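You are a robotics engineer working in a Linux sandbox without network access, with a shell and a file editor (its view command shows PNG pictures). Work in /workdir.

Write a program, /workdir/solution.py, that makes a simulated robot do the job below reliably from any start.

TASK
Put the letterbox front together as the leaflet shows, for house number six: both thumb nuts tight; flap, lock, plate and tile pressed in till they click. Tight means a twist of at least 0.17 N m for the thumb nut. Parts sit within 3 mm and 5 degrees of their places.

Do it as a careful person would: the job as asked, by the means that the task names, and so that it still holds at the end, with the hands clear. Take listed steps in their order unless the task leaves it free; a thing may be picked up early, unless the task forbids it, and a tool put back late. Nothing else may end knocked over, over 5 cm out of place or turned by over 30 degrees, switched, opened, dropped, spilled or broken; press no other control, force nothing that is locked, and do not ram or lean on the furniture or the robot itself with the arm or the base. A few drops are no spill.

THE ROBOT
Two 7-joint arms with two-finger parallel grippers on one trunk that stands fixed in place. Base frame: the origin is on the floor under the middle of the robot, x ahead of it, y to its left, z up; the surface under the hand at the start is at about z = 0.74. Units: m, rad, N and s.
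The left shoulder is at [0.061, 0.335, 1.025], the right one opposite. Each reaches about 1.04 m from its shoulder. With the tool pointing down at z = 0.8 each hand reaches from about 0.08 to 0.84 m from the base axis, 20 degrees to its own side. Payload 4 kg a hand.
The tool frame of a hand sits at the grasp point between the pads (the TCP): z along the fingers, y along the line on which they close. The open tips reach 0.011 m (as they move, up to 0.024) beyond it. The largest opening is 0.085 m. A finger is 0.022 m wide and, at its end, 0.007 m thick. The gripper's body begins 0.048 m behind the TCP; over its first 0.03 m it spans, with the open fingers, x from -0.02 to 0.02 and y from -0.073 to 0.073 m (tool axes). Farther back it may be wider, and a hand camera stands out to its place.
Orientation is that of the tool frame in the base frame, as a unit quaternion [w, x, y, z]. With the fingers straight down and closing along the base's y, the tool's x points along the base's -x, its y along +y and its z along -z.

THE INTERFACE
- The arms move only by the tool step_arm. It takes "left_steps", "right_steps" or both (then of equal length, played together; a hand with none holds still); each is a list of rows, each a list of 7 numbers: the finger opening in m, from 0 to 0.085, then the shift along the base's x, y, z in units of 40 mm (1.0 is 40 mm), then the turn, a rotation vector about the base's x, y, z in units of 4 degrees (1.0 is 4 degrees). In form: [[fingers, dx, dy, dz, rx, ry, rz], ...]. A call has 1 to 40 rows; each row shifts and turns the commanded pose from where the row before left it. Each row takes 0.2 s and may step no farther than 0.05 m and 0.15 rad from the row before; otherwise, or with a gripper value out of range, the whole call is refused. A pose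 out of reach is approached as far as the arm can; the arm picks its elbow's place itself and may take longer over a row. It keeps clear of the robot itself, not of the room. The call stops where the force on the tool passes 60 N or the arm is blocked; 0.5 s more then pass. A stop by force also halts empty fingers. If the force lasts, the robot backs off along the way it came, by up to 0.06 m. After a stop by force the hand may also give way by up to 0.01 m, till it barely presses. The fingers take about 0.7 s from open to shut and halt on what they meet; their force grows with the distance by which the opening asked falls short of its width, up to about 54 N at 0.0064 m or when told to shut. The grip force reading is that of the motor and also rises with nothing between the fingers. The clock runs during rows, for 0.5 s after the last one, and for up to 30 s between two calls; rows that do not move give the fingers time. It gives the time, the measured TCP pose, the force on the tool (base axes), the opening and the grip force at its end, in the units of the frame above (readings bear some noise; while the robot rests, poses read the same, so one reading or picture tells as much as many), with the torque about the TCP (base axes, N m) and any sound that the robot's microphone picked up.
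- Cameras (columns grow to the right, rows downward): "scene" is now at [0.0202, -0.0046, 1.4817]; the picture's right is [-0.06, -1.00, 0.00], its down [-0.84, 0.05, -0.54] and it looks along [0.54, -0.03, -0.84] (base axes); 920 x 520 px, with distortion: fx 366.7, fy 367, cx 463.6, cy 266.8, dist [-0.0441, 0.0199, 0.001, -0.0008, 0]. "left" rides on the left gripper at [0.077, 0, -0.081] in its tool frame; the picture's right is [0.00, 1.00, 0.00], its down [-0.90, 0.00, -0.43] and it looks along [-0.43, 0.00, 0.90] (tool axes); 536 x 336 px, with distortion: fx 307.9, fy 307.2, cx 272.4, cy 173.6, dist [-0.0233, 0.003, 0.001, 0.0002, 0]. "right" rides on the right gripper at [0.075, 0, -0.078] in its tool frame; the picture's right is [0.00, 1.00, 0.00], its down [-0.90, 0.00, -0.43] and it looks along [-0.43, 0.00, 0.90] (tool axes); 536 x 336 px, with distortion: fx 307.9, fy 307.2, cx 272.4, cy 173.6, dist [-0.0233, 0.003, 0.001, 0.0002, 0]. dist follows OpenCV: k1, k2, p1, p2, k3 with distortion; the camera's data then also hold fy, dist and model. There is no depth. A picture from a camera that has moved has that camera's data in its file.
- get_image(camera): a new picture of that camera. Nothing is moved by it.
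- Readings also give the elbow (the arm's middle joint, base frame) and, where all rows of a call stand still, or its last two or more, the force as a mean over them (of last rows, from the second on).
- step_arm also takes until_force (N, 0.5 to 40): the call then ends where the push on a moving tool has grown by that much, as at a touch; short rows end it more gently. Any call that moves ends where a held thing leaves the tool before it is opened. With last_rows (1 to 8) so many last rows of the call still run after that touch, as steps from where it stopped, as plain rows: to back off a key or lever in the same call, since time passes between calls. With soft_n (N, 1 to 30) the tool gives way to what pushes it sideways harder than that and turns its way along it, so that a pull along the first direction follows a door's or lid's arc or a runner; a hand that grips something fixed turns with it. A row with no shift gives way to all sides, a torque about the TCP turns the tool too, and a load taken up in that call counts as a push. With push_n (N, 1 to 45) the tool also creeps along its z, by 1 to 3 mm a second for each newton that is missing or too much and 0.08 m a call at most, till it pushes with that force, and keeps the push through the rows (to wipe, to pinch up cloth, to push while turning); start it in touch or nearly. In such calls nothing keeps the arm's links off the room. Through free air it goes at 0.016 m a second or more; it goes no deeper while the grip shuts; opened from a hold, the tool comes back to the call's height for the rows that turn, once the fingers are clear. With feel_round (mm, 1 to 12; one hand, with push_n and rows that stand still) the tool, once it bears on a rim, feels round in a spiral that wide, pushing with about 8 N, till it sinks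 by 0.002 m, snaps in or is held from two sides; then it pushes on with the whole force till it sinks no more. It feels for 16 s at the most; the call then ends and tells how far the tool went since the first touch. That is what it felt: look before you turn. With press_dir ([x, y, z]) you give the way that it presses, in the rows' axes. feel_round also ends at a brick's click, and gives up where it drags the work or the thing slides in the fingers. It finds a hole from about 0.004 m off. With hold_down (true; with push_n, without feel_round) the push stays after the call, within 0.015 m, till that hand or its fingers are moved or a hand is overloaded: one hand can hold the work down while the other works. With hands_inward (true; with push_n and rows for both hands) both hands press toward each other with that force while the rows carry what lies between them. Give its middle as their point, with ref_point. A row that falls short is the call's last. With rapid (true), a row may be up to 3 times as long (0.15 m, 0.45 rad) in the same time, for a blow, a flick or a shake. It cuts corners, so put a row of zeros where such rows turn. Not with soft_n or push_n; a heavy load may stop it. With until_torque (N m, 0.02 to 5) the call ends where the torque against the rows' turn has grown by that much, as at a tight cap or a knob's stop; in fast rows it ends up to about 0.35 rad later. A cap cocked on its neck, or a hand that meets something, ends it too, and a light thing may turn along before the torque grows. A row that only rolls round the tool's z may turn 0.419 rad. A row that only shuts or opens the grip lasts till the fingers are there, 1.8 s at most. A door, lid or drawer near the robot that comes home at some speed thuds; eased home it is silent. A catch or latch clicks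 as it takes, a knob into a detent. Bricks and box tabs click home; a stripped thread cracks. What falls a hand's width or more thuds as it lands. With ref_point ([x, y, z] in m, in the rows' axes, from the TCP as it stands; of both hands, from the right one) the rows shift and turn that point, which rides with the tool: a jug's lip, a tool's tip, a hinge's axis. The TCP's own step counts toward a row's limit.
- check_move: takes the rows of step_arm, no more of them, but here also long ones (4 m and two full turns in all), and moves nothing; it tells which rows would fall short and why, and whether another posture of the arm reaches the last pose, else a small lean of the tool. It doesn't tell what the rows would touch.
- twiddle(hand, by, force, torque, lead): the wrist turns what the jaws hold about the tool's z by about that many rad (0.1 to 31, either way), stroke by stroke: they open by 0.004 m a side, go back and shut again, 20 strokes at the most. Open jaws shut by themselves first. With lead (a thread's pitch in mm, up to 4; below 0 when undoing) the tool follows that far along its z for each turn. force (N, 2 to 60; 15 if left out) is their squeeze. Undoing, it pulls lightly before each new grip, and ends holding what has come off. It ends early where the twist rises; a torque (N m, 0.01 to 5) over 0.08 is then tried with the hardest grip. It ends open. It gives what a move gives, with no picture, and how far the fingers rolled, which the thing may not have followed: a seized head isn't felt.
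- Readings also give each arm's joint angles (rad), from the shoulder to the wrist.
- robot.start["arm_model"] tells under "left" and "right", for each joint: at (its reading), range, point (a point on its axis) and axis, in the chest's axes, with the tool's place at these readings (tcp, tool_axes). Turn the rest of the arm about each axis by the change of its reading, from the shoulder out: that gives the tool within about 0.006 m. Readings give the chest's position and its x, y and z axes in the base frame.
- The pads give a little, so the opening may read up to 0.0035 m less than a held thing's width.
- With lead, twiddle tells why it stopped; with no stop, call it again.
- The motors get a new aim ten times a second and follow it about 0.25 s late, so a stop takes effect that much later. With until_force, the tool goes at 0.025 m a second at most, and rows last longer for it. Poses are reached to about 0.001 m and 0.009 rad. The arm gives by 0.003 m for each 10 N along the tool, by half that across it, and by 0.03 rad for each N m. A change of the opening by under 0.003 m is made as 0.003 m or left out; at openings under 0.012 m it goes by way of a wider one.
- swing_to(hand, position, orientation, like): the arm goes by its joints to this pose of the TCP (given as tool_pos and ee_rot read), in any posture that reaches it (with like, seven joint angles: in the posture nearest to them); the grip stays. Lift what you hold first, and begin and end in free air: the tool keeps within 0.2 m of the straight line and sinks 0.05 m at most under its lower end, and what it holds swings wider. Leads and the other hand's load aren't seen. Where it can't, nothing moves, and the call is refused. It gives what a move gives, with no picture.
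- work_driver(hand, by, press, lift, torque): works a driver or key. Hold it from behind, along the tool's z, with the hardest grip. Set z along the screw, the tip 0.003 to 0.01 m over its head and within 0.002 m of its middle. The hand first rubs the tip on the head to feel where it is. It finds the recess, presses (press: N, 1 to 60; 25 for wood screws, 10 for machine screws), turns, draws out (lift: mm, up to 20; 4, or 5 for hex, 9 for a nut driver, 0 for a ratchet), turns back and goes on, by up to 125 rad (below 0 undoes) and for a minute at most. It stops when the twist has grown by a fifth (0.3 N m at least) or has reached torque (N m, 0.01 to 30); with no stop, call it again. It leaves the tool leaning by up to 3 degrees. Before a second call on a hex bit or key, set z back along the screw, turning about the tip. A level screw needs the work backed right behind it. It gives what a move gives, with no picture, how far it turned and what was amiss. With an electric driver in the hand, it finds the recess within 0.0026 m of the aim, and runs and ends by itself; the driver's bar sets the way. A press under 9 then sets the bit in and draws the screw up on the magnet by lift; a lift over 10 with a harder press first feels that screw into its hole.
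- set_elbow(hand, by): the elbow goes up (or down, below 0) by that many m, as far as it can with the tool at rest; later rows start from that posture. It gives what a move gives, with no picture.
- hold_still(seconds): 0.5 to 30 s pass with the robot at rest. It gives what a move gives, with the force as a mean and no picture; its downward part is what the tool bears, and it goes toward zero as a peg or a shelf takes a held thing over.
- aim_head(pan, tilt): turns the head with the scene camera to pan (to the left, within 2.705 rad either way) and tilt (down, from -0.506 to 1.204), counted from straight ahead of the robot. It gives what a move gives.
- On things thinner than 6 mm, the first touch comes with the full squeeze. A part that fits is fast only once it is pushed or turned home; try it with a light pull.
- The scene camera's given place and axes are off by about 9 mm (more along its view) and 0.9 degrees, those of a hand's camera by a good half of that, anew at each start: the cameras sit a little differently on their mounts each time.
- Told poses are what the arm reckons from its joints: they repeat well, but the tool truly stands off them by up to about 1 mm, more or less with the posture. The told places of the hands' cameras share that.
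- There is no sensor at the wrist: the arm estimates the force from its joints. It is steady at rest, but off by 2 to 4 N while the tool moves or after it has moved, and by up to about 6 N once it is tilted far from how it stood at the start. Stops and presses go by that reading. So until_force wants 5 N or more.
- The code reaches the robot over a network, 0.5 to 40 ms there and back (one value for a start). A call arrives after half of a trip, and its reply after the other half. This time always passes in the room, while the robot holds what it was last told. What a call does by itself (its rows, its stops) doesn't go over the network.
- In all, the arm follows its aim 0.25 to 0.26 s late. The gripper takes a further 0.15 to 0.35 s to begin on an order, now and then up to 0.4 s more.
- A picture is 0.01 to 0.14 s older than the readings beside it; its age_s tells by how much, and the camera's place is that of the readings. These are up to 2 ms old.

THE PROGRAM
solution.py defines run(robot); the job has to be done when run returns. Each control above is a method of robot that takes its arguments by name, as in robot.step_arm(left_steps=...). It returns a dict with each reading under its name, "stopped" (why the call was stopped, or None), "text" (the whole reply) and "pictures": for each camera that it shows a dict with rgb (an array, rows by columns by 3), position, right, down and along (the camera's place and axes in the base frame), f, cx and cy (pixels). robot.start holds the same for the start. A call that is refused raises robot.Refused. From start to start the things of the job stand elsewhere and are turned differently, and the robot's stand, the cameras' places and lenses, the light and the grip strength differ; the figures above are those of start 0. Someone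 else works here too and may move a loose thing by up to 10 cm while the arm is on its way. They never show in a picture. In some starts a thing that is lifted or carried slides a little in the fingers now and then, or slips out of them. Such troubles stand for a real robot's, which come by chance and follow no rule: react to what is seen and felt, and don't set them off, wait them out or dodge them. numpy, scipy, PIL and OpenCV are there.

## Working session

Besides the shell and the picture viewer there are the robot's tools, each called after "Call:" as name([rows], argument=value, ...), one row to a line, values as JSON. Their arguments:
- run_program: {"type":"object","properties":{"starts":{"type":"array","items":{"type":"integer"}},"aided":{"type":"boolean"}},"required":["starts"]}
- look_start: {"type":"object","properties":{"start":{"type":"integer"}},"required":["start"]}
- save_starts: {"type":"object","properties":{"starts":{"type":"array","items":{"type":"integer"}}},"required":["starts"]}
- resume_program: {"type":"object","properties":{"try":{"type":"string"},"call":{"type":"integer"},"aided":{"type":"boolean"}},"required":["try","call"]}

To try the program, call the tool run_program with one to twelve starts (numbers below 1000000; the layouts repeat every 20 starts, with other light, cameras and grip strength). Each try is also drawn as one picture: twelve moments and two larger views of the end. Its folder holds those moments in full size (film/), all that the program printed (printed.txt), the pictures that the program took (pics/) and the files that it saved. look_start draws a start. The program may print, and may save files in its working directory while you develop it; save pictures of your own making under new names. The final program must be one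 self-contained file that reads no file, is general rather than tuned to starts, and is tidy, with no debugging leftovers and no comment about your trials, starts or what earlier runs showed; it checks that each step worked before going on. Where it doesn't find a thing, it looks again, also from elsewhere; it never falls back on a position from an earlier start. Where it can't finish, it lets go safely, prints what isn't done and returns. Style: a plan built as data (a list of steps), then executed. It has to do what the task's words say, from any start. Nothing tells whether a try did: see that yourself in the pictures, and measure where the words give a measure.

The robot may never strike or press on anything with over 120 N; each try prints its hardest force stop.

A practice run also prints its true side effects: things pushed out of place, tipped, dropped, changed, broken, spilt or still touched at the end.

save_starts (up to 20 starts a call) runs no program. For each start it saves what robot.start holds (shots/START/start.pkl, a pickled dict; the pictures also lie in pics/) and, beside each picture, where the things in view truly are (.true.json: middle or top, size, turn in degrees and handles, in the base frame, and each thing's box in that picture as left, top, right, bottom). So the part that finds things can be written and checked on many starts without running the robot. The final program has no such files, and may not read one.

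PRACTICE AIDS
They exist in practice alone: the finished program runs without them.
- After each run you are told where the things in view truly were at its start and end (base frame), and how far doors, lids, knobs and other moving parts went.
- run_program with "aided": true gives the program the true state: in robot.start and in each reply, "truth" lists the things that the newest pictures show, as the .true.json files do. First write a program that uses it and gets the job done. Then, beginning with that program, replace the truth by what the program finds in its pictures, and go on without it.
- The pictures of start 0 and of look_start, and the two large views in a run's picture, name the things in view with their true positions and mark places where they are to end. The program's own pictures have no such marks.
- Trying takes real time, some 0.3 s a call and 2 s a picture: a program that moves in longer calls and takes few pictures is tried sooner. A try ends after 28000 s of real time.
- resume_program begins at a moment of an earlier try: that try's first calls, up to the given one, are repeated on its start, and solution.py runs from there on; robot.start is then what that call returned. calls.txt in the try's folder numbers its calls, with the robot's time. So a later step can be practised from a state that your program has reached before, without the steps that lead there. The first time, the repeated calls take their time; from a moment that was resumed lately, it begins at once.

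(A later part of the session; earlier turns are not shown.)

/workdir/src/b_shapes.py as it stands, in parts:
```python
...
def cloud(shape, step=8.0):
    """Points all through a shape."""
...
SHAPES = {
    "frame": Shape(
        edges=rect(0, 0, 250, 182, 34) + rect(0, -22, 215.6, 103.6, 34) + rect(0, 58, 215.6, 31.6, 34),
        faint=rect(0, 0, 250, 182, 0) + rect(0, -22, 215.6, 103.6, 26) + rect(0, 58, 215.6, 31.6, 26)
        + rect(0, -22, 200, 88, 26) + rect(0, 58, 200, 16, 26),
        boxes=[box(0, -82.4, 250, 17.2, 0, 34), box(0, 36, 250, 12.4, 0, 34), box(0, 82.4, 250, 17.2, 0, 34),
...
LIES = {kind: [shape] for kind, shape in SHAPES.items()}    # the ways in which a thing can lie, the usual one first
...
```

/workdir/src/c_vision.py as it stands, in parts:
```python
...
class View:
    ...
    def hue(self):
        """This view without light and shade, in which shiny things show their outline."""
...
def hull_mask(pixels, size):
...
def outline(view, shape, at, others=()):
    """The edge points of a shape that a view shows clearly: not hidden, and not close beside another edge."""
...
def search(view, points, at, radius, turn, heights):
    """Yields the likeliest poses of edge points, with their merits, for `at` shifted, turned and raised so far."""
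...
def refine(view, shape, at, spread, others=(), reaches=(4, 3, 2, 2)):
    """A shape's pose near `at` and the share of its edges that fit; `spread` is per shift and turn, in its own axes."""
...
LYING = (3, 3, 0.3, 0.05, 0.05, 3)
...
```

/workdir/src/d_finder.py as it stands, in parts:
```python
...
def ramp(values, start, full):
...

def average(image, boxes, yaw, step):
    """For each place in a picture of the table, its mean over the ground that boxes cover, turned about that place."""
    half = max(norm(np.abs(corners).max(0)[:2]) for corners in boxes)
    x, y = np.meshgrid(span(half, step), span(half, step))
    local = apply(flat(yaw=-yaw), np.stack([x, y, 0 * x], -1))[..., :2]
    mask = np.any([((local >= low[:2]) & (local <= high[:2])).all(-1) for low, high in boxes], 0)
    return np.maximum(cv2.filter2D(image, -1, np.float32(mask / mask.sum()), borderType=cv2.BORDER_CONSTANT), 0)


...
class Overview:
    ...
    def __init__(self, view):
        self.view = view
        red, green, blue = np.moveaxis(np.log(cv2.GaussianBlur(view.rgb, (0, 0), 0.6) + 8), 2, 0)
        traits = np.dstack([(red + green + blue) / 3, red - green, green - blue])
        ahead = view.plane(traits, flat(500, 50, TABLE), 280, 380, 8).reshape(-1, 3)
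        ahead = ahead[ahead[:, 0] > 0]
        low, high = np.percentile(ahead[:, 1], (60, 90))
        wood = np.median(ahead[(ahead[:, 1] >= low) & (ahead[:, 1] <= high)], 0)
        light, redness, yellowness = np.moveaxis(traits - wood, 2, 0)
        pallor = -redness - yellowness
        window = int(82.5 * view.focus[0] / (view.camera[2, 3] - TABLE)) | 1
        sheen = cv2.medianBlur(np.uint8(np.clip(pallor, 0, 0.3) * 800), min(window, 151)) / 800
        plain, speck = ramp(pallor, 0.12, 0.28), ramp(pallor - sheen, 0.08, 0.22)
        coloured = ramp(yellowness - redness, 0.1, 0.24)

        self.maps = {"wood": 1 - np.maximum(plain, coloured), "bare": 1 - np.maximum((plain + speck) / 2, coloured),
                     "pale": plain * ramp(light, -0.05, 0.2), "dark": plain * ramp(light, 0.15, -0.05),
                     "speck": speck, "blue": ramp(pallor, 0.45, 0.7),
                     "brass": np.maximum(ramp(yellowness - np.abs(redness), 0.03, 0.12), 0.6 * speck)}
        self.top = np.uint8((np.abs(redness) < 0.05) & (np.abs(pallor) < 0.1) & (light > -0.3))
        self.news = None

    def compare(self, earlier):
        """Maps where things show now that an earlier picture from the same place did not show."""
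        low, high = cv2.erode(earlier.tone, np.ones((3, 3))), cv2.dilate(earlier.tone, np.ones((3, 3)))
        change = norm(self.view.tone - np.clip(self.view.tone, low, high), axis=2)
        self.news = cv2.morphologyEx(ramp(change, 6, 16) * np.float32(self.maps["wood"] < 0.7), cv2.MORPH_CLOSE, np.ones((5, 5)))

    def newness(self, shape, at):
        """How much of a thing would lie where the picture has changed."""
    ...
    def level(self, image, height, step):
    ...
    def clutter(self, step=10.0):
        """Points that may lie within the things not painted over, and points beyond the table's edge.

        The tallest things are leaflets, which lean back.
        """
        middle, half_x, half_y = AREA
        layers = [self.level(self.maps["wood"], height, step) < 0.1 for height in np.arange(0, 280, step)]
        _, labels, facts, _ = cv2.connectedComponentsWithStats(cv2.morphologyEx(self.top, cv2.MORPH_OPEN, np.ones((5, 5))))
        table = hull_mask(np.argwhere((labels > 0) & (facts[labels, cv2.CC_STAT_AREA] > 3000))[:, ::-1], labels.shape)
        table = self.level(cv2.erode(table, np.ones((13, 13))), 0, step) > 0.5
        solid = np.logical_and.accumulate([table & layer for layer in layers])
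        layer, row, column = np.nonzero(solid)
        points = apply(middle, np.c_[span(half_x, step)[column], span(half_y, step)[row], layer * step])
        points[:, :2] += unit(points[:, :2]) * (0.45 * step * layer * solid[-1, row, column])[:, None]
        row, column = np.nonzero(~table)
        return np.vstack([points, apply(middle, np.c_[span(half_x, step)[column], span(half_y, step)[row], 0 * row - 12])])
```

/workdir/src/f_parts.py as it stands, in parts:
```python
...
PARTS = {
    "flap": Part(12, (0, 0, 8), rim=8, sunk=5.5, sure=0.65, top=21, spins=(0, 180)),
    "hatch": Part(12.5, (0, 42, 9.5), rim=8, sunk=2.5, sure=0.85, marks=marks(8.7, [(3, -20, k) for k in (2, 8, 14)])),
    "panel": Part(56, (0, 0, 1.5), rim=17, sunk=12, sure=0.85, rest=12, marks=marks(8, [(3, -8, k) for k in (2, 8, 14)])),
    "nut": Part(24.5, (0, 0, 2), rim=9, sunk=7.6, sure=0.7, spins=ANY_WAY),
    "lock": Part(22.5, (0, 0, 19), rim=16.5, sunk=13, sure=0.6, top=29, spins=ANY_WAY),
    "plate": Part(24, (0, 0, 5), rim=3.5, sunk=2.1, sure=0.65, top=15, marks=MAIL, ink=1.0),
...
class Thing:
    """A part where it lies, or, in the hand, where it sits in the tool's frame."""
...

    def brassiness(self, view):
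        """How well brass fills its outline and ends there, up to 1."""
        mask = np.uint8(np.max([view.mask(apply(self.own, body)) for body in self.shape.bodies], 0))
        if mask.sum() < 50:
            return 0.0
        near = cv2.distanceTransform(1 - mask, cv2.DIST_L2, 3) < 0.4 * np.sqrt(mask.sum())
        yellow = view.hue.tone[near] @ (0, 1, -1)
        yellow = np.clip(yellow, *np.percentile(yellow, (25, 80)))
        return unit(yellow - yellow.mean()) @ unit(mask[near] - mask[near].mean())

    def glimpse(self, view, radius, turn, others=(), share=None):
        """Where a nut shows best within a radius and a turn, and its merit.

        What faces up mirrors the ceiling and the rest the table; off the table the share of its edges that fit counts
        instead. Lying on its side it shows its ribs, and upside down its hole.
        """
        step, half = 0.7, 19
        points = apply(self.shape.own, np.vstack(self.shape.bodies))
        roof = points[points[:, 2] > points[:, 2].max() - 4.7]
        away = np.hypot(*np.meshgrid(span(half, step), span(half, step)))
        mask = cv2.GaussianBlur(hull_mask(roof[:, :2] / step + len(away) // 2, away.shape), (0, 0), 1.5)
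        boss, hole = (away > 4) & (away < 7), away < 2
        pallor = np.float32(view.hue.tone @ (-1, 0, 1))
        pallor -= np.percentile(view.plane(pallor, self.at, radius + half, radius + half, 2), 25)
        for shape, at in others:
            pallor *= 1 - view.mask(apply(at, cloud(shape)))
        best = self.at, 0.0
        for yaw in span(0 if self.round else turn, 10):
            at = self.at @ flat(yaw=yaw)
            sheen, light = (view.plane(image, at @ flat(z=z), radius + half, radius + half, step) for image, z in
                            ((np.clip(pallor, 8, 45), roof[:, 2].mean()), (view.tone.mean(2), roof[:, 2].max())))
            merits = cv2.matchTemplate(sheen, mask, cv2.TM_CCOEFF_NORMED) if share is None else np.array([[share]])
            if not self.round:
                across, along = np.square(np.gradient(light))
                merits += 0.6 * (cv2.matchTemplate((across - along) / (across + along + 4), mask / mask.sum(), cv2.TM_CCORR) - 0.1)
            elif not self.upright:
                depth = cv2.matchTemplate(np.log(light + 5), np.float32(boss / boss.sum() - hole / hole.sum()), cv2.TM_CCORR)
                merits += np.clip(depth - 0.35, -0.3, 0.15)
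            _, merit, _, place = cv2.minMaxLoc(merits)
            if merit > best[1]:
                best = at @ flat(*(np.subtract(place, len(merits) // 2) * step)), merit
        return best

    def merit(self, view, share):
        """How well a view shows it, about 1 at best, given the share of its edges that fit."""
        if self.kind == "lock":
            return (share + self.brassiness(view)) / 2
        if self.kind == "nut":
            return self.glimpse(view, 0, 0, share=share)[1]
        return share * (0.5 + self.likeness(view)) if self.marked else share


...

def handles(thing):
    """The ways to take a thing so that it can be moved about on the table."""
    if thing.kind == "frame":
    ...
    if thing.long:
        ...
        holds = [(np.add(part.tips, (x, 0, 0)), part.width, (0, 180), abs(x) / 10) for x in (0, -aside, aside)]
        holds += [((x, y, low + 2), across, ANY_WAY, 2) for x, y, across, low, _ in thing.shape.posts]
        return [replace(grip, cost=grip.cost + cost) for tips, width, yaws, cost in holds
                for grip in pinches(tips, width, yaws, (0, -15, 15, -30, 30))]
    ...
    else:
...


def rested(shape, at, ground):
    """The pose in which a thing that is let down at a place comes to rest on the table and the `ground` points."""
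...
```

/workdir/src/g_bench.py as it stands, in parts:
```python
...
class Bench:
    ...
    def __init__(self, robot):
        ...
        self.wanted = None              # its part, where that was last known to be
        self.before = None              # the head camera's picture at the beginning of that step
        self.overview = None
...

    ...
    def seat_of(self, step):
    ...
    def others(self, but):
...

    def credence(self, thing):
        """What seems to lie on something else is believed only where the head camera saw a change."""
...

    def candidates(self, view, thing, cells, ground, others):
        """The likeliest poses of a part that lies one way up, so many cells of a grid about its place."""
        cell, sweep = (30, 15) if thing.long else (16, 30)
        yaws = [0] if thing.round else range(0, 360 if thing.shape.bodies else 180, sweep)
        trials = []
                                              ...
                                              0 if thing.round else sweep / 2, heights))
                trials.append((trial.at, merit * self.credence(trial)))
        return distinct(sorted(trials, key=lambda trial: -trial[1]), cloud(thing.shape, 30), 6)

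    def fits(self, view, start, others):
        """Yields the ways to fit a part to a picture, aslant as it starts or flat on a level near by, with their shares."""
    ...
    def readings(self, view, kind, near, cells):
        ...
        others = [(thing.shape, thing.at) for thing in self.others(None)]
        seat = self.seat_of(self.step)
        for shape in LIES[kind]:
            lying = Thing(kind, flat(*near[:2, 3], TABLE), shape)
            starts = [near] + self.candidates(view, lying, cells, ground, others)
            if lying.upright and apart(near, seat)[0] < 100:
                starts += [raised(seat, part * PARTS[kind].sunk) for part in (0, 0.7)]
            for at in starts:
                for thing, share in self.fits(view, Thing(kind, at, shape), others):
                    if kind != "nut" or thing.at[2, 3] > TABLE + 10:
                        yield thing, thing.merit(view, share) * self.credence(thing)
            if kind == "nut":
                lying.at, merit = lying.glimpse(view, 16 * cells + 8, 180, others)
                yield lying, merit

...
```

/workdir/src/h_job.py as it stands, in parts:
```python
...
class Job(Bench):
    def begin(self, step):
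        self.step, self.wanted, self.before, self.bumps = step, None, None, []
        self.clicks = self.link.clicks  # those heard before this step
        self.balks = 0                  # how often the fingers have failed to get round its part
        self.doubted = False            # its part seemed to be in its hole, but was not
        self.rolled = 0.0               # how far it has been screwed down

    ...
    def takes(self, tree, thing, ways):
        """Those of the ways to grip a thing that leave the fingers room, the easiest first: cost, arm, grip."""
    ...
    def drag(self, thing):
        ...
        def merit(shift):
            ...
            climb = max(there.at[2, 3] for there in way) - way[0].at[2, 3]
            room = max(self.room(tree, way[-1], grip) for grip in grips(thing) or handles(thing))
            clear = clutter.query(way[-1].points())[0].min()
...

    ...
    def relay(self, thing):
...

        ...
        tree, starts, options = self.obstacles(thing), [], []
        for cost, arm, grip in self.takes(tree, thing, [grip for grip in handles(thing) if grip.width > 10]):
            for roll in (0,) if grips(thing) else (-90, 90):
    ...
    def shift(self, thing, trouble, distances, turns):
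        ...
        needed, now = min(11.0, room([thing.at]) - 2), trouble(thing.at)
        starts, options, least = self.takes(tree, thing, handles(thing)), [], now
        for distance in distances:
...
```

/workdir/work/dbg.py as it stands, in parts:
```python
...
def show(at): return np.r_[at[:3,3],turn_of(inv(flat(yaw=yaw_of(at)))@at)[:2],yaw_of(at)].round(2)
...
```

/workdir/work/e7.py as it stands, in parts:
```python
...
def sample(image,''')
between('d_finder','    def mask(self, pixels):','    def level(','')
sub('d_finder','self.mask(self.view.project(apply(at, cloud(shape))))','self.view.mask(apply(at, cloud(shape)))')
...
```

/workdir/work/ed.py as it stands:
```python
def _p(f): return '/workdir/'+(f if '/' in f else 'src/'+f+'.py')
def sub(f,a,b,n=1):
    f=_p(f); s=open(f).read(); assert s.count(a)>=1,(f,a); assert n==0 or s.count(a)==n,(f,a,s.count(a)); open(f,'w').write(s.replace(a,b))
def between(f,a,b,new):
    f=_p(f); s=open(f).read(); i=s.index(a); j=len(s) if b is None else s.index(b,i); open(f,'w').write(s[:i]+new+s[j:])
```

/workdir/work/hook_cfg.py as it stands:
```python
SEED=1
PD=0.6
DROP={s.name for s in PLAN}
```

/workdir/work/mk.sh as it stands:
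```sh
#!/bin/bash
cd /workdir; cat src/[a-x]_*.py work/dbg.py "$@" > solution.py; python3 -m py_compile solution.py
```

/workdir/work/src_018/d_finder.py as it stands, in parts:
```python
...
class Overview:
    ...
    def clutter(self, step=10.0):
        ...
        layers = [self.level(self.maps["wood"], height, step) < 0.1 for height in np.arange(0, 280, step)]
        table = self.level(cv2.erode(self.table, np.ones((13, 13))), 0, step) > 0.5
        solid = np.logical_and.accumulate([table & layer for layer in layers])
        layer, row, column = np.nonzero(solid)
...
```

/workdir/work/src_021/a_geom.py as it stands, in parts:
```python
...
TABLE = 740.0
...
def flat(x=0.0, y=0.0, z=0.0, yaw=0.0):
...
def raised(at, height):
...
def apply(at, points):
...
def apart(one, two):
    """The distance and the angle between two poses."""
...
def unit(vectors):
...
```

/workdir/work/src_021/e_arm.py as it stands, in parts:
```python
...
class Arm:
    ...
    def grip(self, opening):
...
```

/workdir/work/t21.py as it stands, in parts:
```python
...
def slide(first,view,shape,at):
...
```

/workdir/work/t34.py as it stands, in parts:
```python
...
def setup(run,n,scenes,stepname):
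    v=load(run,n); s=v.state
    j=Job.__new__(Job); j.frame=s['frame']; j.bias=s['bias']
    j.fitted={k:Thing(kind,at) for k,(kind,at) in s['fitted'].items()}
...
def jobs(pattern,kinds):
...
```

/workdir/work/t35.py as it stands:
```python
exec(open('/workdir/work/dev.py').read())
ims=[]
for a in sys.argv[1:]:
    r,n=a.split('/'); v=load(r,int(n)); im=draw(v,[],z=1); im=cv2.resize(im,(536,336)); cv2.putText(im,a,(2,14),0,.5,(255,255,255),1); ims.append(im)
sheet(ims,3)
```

View /workdir/work/a.png

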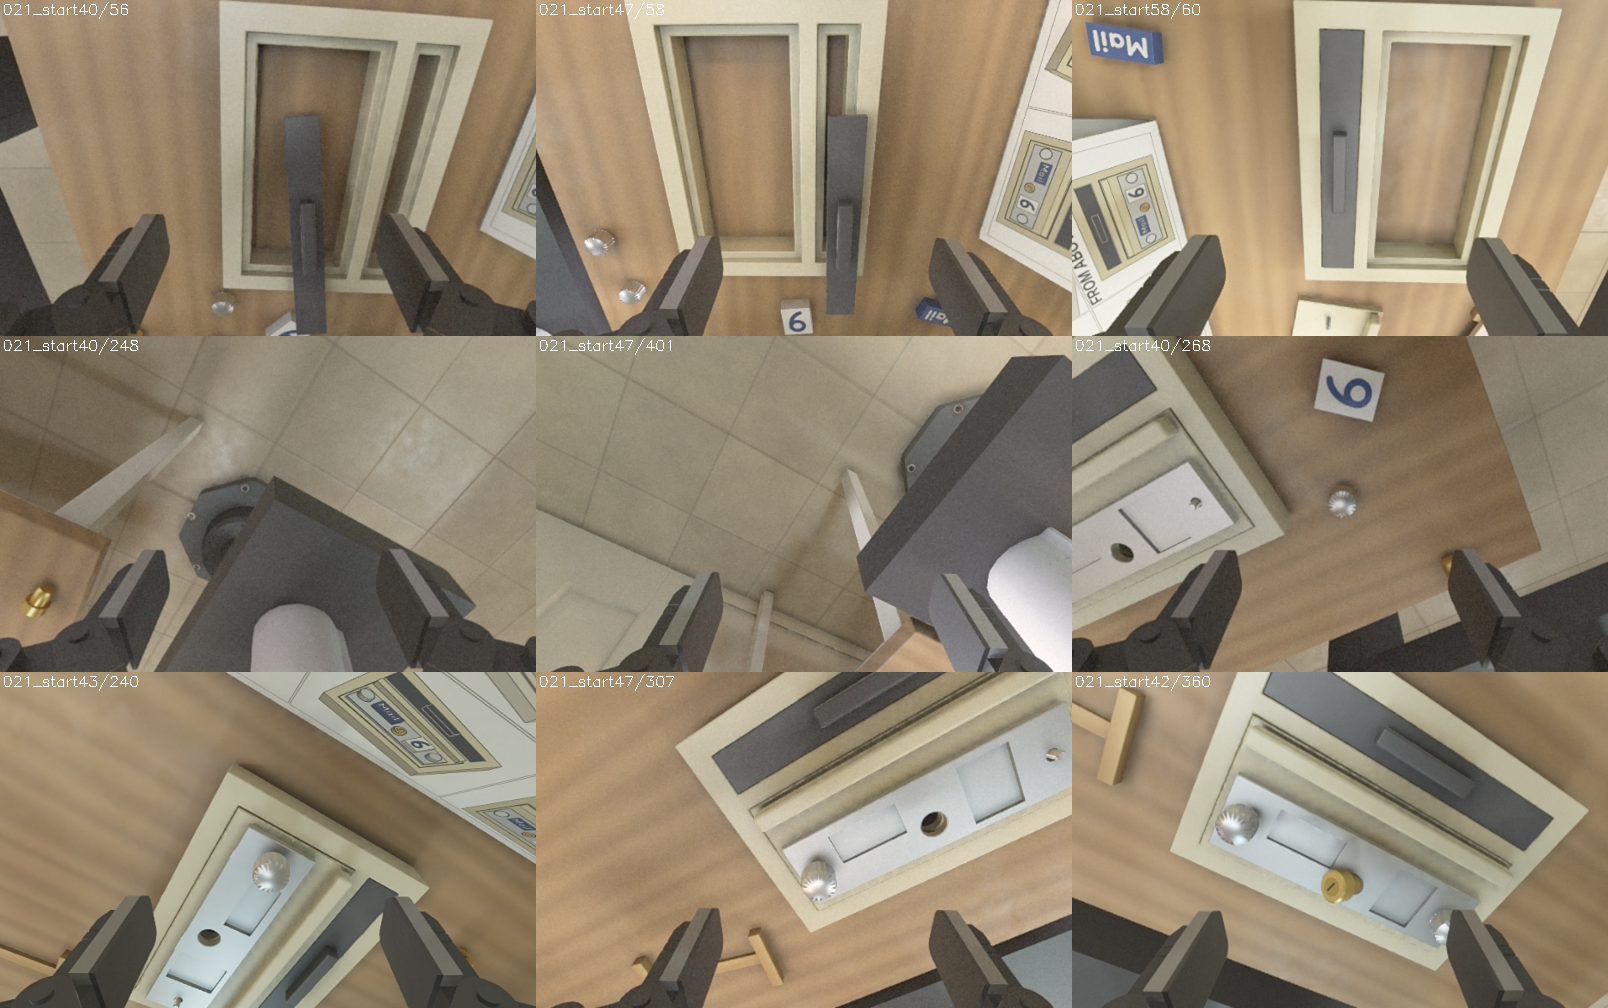

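```bash
cd /workdir && cat > work/e9.py <<'E'
from ed import *
between('f_parts','    def brassiness(','    def glimpse(','''    def filling(self, view):
        """How well its colour, brass or dark, fills its outline and ends there, up to 1."""
        pieces = self.shape.bodies + [np.array(list(itertools.product(*zip(*corners)))) for corners in self.shape.boxes]
        mask = np.uint8(np.max([view.mask(apply(self.own, piece)) for piece in pieces], 0))
        if mask.sum() < 50:
            return 0.0
        near = cv2.distanceTransform(1 - mask, cv2.DIST_L2, 3) < min(18, 0.4 * np.sqrt(mask.sum()))
        colour = view.hue.tone[near] @ (0, 1, -1) if self.kind == "lock" else -view.tone[near][:, 0]
        colour = np.clip(colour, *np.percentile(colour, (25, 80)))
        return unit(colour - colour.mean()) @ unit(mask[near] - mask[near].mean())

''')
sub('f_parts','''        if self.kind == "lock":
            return (share + self.brassiness(view)) / 2''','''        if self.kind in ("lock", "flap"):
            return (share + self.filling(view)) / 2''')
sub('f_parts','''            merits = cv2.matchTemplate(sheen, mask, cv2.TM_CCOEFF_NORMED) if share is None else np.array([[share]])
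''','''            merits = np.array([[share]]) if share is not None else (
                cv2.matchTemplate(sheen, mask, cv2.TM_CCOEFF_NORMED) * ramp(under(sheen, mask), 9, 18))
''')
sub('f_parts','''(cv2.matchTemplate((across - along) / (across + along + 4), mask / mask.sum(), cv2.TM_CCORR) - 0.1)''','''(under((across - along) / (across + along + 4), mask) - 0.1)''')
between('f_parts','                depth = cv2.matchTemplate(np.log','            _, merit, _, place','''                merits += np.clip(np.log(under(light, boss) / under(light, hole)) - 0.35, -0.3, 0.15)
''')
sub('d_finder','''def average(image''','''def under(image, mask):
    """For each place of a mask within an image, the image's mean under it."""
    return cv2.matchTemplate(np.float32(image), np.float32(mask / mask.sum()), cv2.TM_CCORR)


def average(image''')
sub('d_finder','''        self.top = np.uint8((np.abs(redness) < 0.05) & (np.abs(pallor) < 0.1) & (light > -0.3))
        self.news = None
''','''        self.top = np.uint8((np.abs(redness) < 0.05) & (np.abs(pallor) < 0.1) & (light > -0.3))
        self.news = None

    @cached_property
    def table(self):
        """The pixels that the table's top covers."""
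        _, labels, facts, _ = cv2.connectedComponentsWithStats(cv2.morphologyEx(self.top, cv2.MORPH_OPEN, np.ones((5, 5))))
        return hull_mask(np.argwhere((labels > 0) & (facts[labels, cv2.CC_STAT_AREA] > 3000))[:, ::-1], labels.shape)
''')
between('d_finder','''        _, labels, facts, _ = cv2.connectedComponentsWithStats(cv2.morphologyEx(self.top, cv2.MORPH_OPEN, np.ones((5, 5))))
        table = hull''','        solid =','''        table = self.level(cv2.erode(self.table, np.ones((13, 13))), 0, step) > 0.5
''')
sub('d_finder','''        change = norm(self.view.tone - np.clip(self.view.tone, low, high), axis=2)
''','''        change = norm(self.view.tone - np.clip(self.view.tone, low, high), axis=2) * self.table
''')
between('g_bench','        seat = self.seat_of(self.step)\n        for shape in LIES','            if kind == "nut":\n                lying.at','''        seat = self.seat_of(self.step)
        for part in (0, 0.45, 0.9) if apart(near, seat)[0] < 100 and not self.doubted else ():
            at, share = refine(view, SHAPES[kind], raised(seat, part * PARTS[kind].sunk), LYING, others)
            thing = Thing(kind, at, askew=True)
            yield thing, thing.merit(view, share) * self.credence(thing) + 0.08 * (norm(at[:2, 3] - seat[:2, 3]) < 2)
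        for shape in LIES[kind]:
            lying = Thing(kind, flat(*near[:2, 3], TABLE), shape)
            for at in [near] + self.candidates(view, lying, cells, ground, others):
                for thing, share in self.fits(view, Thing(kind, at, shape), others):
                    if kind != "nut" or thing.at[2, 3] > TABLE + 10:
                        yield thing, thing.merit(view, share) * self.credence(thing)
''')
sub('g_bench','''                trials.append((trial.at, merit * self.credence(trial)))''','''                trials.append((trial.at, (trial.merit(view, merit) if thing.kind == "flap" else merit) * self.credence(trial)))''')
sub('g_bench','''        self.before = None              #''','''        self.doubted = False            # that part seemed to be in its hole, but was not
        self.before = None              #''')
sub('h_job','''        self.doubted = False            # its part seemed to be in its hole, but was not
''','')
sub('h_job','self.step, self.wanted, self.before, self.bumps = step, None, None, []','self.step, self.wanted, self.doubted, self.before, self.bumps = step, None, False, None, []')
E
cd work && python3 e9.py && cd .. && sed -i 's/j=Job.__new__(Job);/j=Job.__new__(Job); j.doubted=False;/' work/t34.py && python3 work/t33.py 2>&1 | grep -A1 "^[0-9]" | grep "^[0-9]"; time python3 work/t34.py '02[01]_*' nut,flap,lock,plate,tile 2>&1 | cut -c1-170 | head -60
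```

```text
100 [-0.02  0.04  0.09  0.11] err [1.3  2.98 3.97]
15 [0.   0.01 0.06 0.12] err [1.56 2.71 5.07]
34 [0.07 0.14 0.15 0.15] err [1.03 1.69 2.  ]
nut right [0.72 0.73 0.75 0.76 0.76 0.79 0.79 0.8  0.81 0.81 0.83 0.84 0.87 0.87 0.87 0.9  0.9  0.92 0.93 0.95 0.95 0.96 0.96 0.97 0.97 0.97 0.99 0.99 1.   1.04 1.04 1.04
 1.08 1.09 1.1  1.1 ]
   wrong 021_start40 245 2 m 0.63 err 456 believed [ 108. -513.  740.    0.    0.   40.] lie 1 truth (array([ 429., -189.,  750.]), 0)
   wrong 021_start40 248 2 m 0.68 err 363 believed [ 189. -462.  740.    0.    0.   -0.] lie 0 truth (array([ 429., -189.,  750.]), 0)
   wrong 021_start40 254 1 m 0.47 err 363 believed [ 165. -439.  740.    0.    0.   -0.] lie 0 truth (array([ 429., -189.,  750.]), 0)
   wrong 021_start40 257 2 m 0.52 err 376 believed [ 156. -448.  740.    0.    0.   -0.] lie 0 truth (array([ 429., -189.,  750.]), 0)
   wrong 021_start40 260 1 m 0.53 err 372 believed [ 160. -445.  740.    0.    0.   -0.] lie 0 truth (array([ 429., -189.,  750.]), 0)
   wrong 021_start40 268 2 m 0.69 err 35 believed [ 458. -169.  740.    0.    0.   -0.] lie 0 truth (array([ 429., -189.,  750.]), 0)
   wrong 021_start40 271 1 m 0.60 err 34 believed [ 457. -171.  740.    0.    0.  -10.] lie 1 truth (array([ 429., -189.,  750.]), 0)
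   wrong 021_start41 159 2 m 0.55 err 88 believed [ 500. -151.  777.   19.   -8.  -14.] lie 1 truth (array([515., -69., 797.]), 90)
   wrong 021_start41 162 1 m 0.45 err 92 believed [ 503. -156.  780.   26.  -11.    2.] lie 0 truth (array([515., -69., 797.]), 90)
   wrong 021_start41 165 2 m 0.46 err 97 believed [ 458. -142.  782.   34.    4.   -1.] lie 0 truth (array([515., -69., 797.]), 90)
   wrong 021_start41 168 1 m 0.48 err 108 believed [ 423. -116.  784.   35.    3. -114.] lie 1 truth (array([515., -69., 797.]), 90)
   wrong 021_start43 243 1 m 0.77 err 8 believed [629.  65. 783.   0.  -0.  -0.] lie 0 truth (array([626.,  63., 800.]), 0)
   wrong 021_start47 373 1 m 0.92 err 2 believed [ 561. -163.  740.    0.    0.   -0.] lie 0 truth (array([ 561., -162.,  752.]), 90)
   wrong 021_start47 401 2 m 0.81 err 641 believed [  83. -530.  740.    0.    0. -140.] lie 1 truth (array([375.,  39., 794.]), 0)
   wrong 021_start47 404 1 m 0.55 err 634 believed [ 114. -537.  740.    0.    0.   -0.] lie 1 truth (array([375.,  39., 794.]), 0)
   wrong 021_start47 407 2 m 0.46 err 294 believed [ 409. -250.  740.    0.    0. -110.] lie 1 truth (array([375.,  39., 794.]), 0)
   wrong 021_start51 176 2 m 0.65 err 7 believed [462.  69. 783.  -2.   1.   0.] lie 0 truth (array([457.,  65., 793.]), 90)
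flap right [0.64 0.66 0.76 0.76 0.76 0.81 0.82 0.84 0.86 0.89 0.89 0.9  0.91 0.93 0.95 0.96]
   wrong 021_start40 56 1 m 0.65 err 17 believed [515. -63. 759.   2.  14.  93.] lie 0 truth (array([516., -77., 774.]), 13)
   wrong 021_start40 78 2 m 0.90 err 3 believed [356. -55. 742.  10.   1.  91.] lie 0 truth (array([356., -54., 750.]), 0)
   wrong 021_start47 55 2 m 0.59 err 66 believed [464. -46. 766.   0.  -0. -91.] lie 0 truth (array([ 475., -111.,  784.]), 0)
   wrong 021_start47 58 1 m 0.79 err 8 believed [ 475. -103.  775.    0.    0.  -90.] lie 0 truth (array([ 475., -111.,  784.]), 0)
lock right [0.72 0.73 0.8  0.8  0.81 0.81 0.81 0.82 0.82 0.82 0.85 0.85 0.87 0.87 0.87 0.88 0.89 0.9  0.9  0.92 0.92 0.93]
   wrong 021_start42 351 2 m 0.51 err 229 believed [383. 300. 740.  -0.  -0.  -1.] lie 0 truth (array([510., 490., 760.]), 0)
   wrong 021_start42 354 1 m 0.48 err 228 believed [384. 300. 740.  -0.  -0.  -2.] lie 0 truth (array([510., 490., 760.]), 0)
   wrong 021_start42 357 2 m 0.71 err 11 believed [404. -16. 783.   0.   1.   0.] lie 1 truth (array([399., -24., 790.]), 47)
   wrong 021_start42 360 1 m 0.69 err 13 believed [405. -16. 783.  -1.   0.  -0.] lie 1 truth (array([399., -24., 790.]), 47)
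   wrong 021_start42 380 2 m 0.70 err 13 believed [405. -16. 783.  -3.  -0.  -0.] lie 1 truth (array([399., -24., 790.]), 47)
   wrong 021_start42 383 1 m 0.68 err 7 believed [401. -17. 775.  -0.  -0.  -0.] lie 1 truth (array([399., -24., 790.]), 47)
plate right [0.89 1.17 1.31]
   wrong 021_start58 442 2 m 0.43 err 295 believed [ 596. -166.  740.   -0.    0. -160.] lie 3 truth (array([460.,  92., 790.]), 12)
   wrong 021_start58 448 2 m 0.66 err 6 believed [465.  90. 786.  -6.   1. -92.] lie 3 truth (array([460.,  92., 790.]), 12)
tile right [1.27 1.29 1.35 1.37 1.42 1.47]
real	4m23.220s
user	8m23.579s
sys	0m2.390s
```

```bash
cd /workdir && cat > work/e10.py <<'E'
from ed import *
sub('f_parts','pallor *= 1 - view.mask(apply(at, cloud(shape)))','pallor *= 1 - cv2.dilate(view.mask(apply(at, cloud(shape))), np.ones((9, 9)))')
between('g_bench','    def credence(','    def candidates(','''    def credence(self, thing, ground):
        """What seems to lie on something else is believed where the head camera saw a change and it has ground to lie on."""
        if not thing.askew:
            return 1.0
        news = float(ramp(self.overview.newness(thing.shape, inv(self.bias) @ thing.at), 0.05, 0.3))
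        under_it = np.abs(apply(inv(thing.at), ground)[:, :2]) < np.abs(cloud(thing.shape)[:, :2]).max(0) + 5
        return (0.5 + 0.45 * news) * (1.0 if under_it.all(1).any() else 0.85)

''')
sub('g_bench','self.credence(trial)','self.credence(trial, ground)')
sub('g_bench','self.credence(thing)','self.credence(thing, ground)',2)
E
cd work && python3 e10.py && cd .. && bash work/mk.sh && time timeout 570 python3 work/t34.py '02[01]_*' hatch,panel 2>&1 | cut -c1-170 | head -60
```

```text
hatch right [0.74 1.03 1.25 1.28 1.3  1.31 1.32 1.32 1.35 1.36 1.37 1.43 1.44 1.44 1.44 1.44 1.44 1.44 1.45 1.45 1.45 1.46 1.46 1.47 1.47 1.47 1.47 1.48]
   wrong 021_start42 91 2 m 0.70 err 41 believed [439.  85. 775.  -0.  -0.  82.] lie 0 truth (array([480.,  87., 789.]), 8)
   wrong 021_start42 94 1 m 0.58 err 36 believed [450.  67. 780.   6.   4. 140.] lie 0 truth (array([480.,  87., 789.]), 8)
   wrong 021_start45 92 1 m 0.75 err 66 believed [459.  72. 775.  -0.   0.  90.] lie 0 truth (array([421.,  18., 787.]), 0)
   wrong 021_start45 111 2 m 0.45 err 337 believed [329. 336. 740.   0.   0. 166.] lie 0 truth (array([427.,  15., 787.]), 0)
panel right [1.05 1.11 1.11 1.11 1.13 1.15 1.17 1.17 1.18 1.19 1.19 1.21 1.21 1.22 1.23 1.23 1.24 1.24 1.28 1.29 1.31 1.31 1.35 1.36 1.37 1.37 1.38 1.39 1.39 1.39 1.4  1.
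   wrong 020_start49 201 2 m 0.79 err 16 believed [408.  89. 791.  -6.  -3.  79.] lie 0 truth (array([403.,  85., 780.]), 0)
   wrong 021_start48 137 2 m 1.08 err 9 believed [ 362.   97.  749.   -3.    3. -158.] lie 0 truth (array([363.,  94., 744.]), 0)
real	4m36.393s
user	8m57.878s
sys	0m1.861s
```

```bash
cd /workdir && python3 work/t35.py 021_start42/91 021_start42/94 021_start45/92 && cat > work/t36.py <<'E'
exec(open('/workdir/work/t34.py').read().split("if __name__")[0])
for a in jobs('021_start4[25]',['hatch']):
    run,n,scenes,stepname,kind,near,cells,old=a
    if (run[-2:],n) not in (('42',91),('42',94),('45',92)): continue
    v,j=setup(run,n,scenes,stepname)
    x=[x for x in v.truth if 'hatch' in x['name']][0]; print(run,n,show(near),cells,x['centre'],x['yaw'],x['tilt'])
    ground=j.ground(None,near,210); others=[(t.shape,t.at) for t in j.others(None)]
    for at in j.candidates(v,Thing(kind,flat(*near[:2,3],TABLE)),cells,ground,others): print('   ',show(at))
    at=flat(x['centre'][0]*1000,x['centre'][1]*1000,TABLE,x['yaw']); at=rested(SHAPES[kind],at,ground); print('  rested',show(at))
    for t,sh in j.fits(v,Thing(kind,at),others): print('  true start',show(t.at),sh,t.merit(v,sh),j.credence(t,ground))
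    for y in (0,180):
        p=outline(v,SHAPES[kind],at@flat(yaw=y),others); r=next(search(v,p,at@flat(yaw=y),16,7.5,[0])); print('  search',show(r[0]),r[1])
E
python3 work/t36.py 2>&1 | cut -c1-170
```

```text
021_start42 91 [472.2 163.4 740.    0.    0.  175. ] 2 [0.48, 0.087, 0.789] -96.0 8
    [438.04  88.85 773.52  -1.66   6.68  81.35]
    [486.68  89.82 772.49   0.27  16.77  92.11]
    [534.2  121.43 760.33 -21.06   0.37   2.64]
    [424.26 220.99 760.     0.     0.    98.75]
    [426.75 180.16 767.39   1.11   3.87 100.1 ]
    [496.37  87.85 771.96 -21.25   6.32  18.37]
  rested [480.    87.   775.67   0.71  -8.06 -95.95]
  true start [480.53  84.76 776.68   0.92  -8.42 -95.94] 0.9869281045751634 1.2683886440523695 0.95
  true start [480.58  87.23 777.3   -0.97  12.08  84.08] 0.75 0.3711022832168182 0.95
  true start [ 483.81   85.01  782.97    0.     -0.   -100.09] 0.5266666666666666 0.6407690217382117 0.95
  true start [483.    87.34 783.     0.     0.    83.97] 0.08860759493670886 0.046151825088001946 0.95
  true start [ 479.95   84.37  774.99    0.     -0.   -100.52] 0.6301369863013698 0.8046659487298249 0.95
  true start [481.23  86.88 775.     0.    -0.    84.  ] 0.1232876712328767 0.06384471547374428 0.95
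  search [480.    85.03 775.67   0.71  -8.06 -95.95] 0.8253129822108881
  search [474.1   85.03 775.67  -0.71   8.06  84.05] 0.6338873232128279
021_start42 94 [439.3  85.  775.    0.    0.   81.9] 1 [0.48, 0.087, 0.789] -96.0 8
    [469.3   85.   775.98   0.13   8.09  83.97]
    [469.3   85.   775.98  -1.95   7.85  80.89]
    [483.8  100.5  769.87  -3.45  14.    81.76]
    [483.67 100.63 772.13   0.11   6.65  83.56]
    [450.85  66.55 780.32   7.07   3.94 145.45]
    [448.92  66.55 780.32   5.8    5.64 138.95]
  rested [480.    87.   775.67   0.71  -8.06 -95.95]
  true start [480.64  84.43 776.5    1.05  -8.29 -95.98] 0.9869281045751634 1.375607800628587 0.95
  true start [481.76  84.21 777.99  -1.42   7.21  84.47] 0.8029197080291971 0.2949595990686857 0.95
  true start [480.27  88.99 783.02  -0.    -0.   -95.54] 0.37735849056603776 0.5234346607696659 0.95
  true start [480.54  91.46 782.96   0.     0.    86.98] 0.37423312883435583 0.14019070569724426 0.95
  true start [480.54  85.17 775.     0.    -0.   -96.67] 0.7603305785123967 1.0712263654458902 0.95
  true start [483.06  83.96 775.03  -0.     0.    86.98] 0.4965034965034965 0.17509211922633822 0.95
  search [480.    83.3  775.67   0.71  -8.06 -95.95] 0.8337263162525064
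  search [481.85  83.3  775.67  -0.71   8.06  84.05] 0.6824151092409074
021_start45 92 [420.6   27.9  773.3    6.72 -12.54 -84.66] 1 [0.421, 0.018, 0.787] -89.0 0
    [429.85  72.7  774.     0.     0.    90.  ]
    [460.65   6.28 774.     0.     0.    -1.69]
    [408.37  19.16 774.     0.     0.    90.  ]
    [399.31  33.12 777.74  -0.01  -5.16  -0.  ]
    [456.06  70.64 780.38 -17.84   6.78  89.18]
    [458.79   2.81 779.64  -0.02  -8.08  93.9 ]
  rested [421.  18. 774.   0.   0. -89.]
  true start [422.37  18.15 774.55   0.02   0.14 -89.27] 0.9386792452830188 1.2965456505464197 0.95
  true start [422.25  18.2  774.53   0.24  -0.17  90.91] 0.8014184397163121 0.2931752012801946 0.95
  true start [422.45  14.16 782.98   0.    -0.   -89.8 ] 0.5483870967741935 0.733952145234865 0.95
  true start [420.37  10.4  782.96   0.     0.    90.87] 0.7603305785123967 0.2843588868388793 0.95
  true start [422.38  18.16 774.8    0.     0.   -89.25] 0.9285714285714286 1.2829224988394254 0.95
  true start [422.14  18.18 774.93   0.     0.    90.86] 0.7985611510791367 0.2919288980024079 0.95
  search [422.72  18.   774.     0.     0.   -89.  ] 0.7921226395996579
  search [422.72  18.   774.     0.     0.    91.  ] 0.648396023984694
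```

View /workdir/work/a.png

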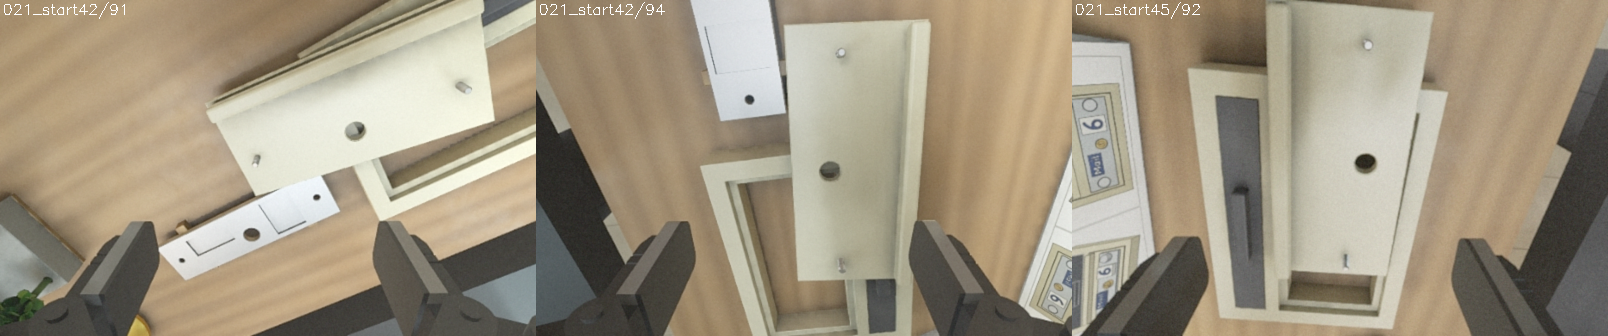

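```bash
cd /workdir && cat > work/e11.py <<'E'
from ed import *
sub('g_bench','range(0, 360 if thing.shape.bodies else 180, sweep)','range(0, 360 if thing.shape.bodies or thing.long and thing.marked else 180, sweep)')
sub('f_parts','sunk=2.5, sure=0.85','sunk=2.5, sure=0.95')
sub('f_parts','sunk=12, sure=0.85','sunk=12, sure=0.95')
sub('f_parts','sunk=5.5, sure=0.65','sunk=5.5, sure=0.72')
sub('f_parts','sunk=13, sure=0.6','sunk=13, sure=0.7')
sub('f_parts','sure=0.65','sure=0.8',2)
sub('f_parts','def handles(thing):\n    """The ways to take a thing so that it can be moved about on the table."""','def handles(thing, studs=False):\n    """The ways to take a thing so that it can be moved about on the table, by its studs too if it is only to slide."""')
sub('f_parts','for x, y, across, low, _ in thing.shape.posts]\n        return','for x, y, across, low, _ in thing.shape.posts if studs]\n        return')
sub('h_job','[grip for grip in handles(thing) if grip.width > 10]','handles(thing)')
sub('h_job','self.takes(tree, thing, handles(thing)), [], now','self.takes(tree, thing, handles(thing, True)), [], now')
E
cd work && python3 e11.py && cd .. && sed -i 's/SEED=1/SEED=2/' work/hook_cfg.py && bash work/mk.sh work/hook_cfg.py work/hook_drop.py
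```

```text
(no output)
```

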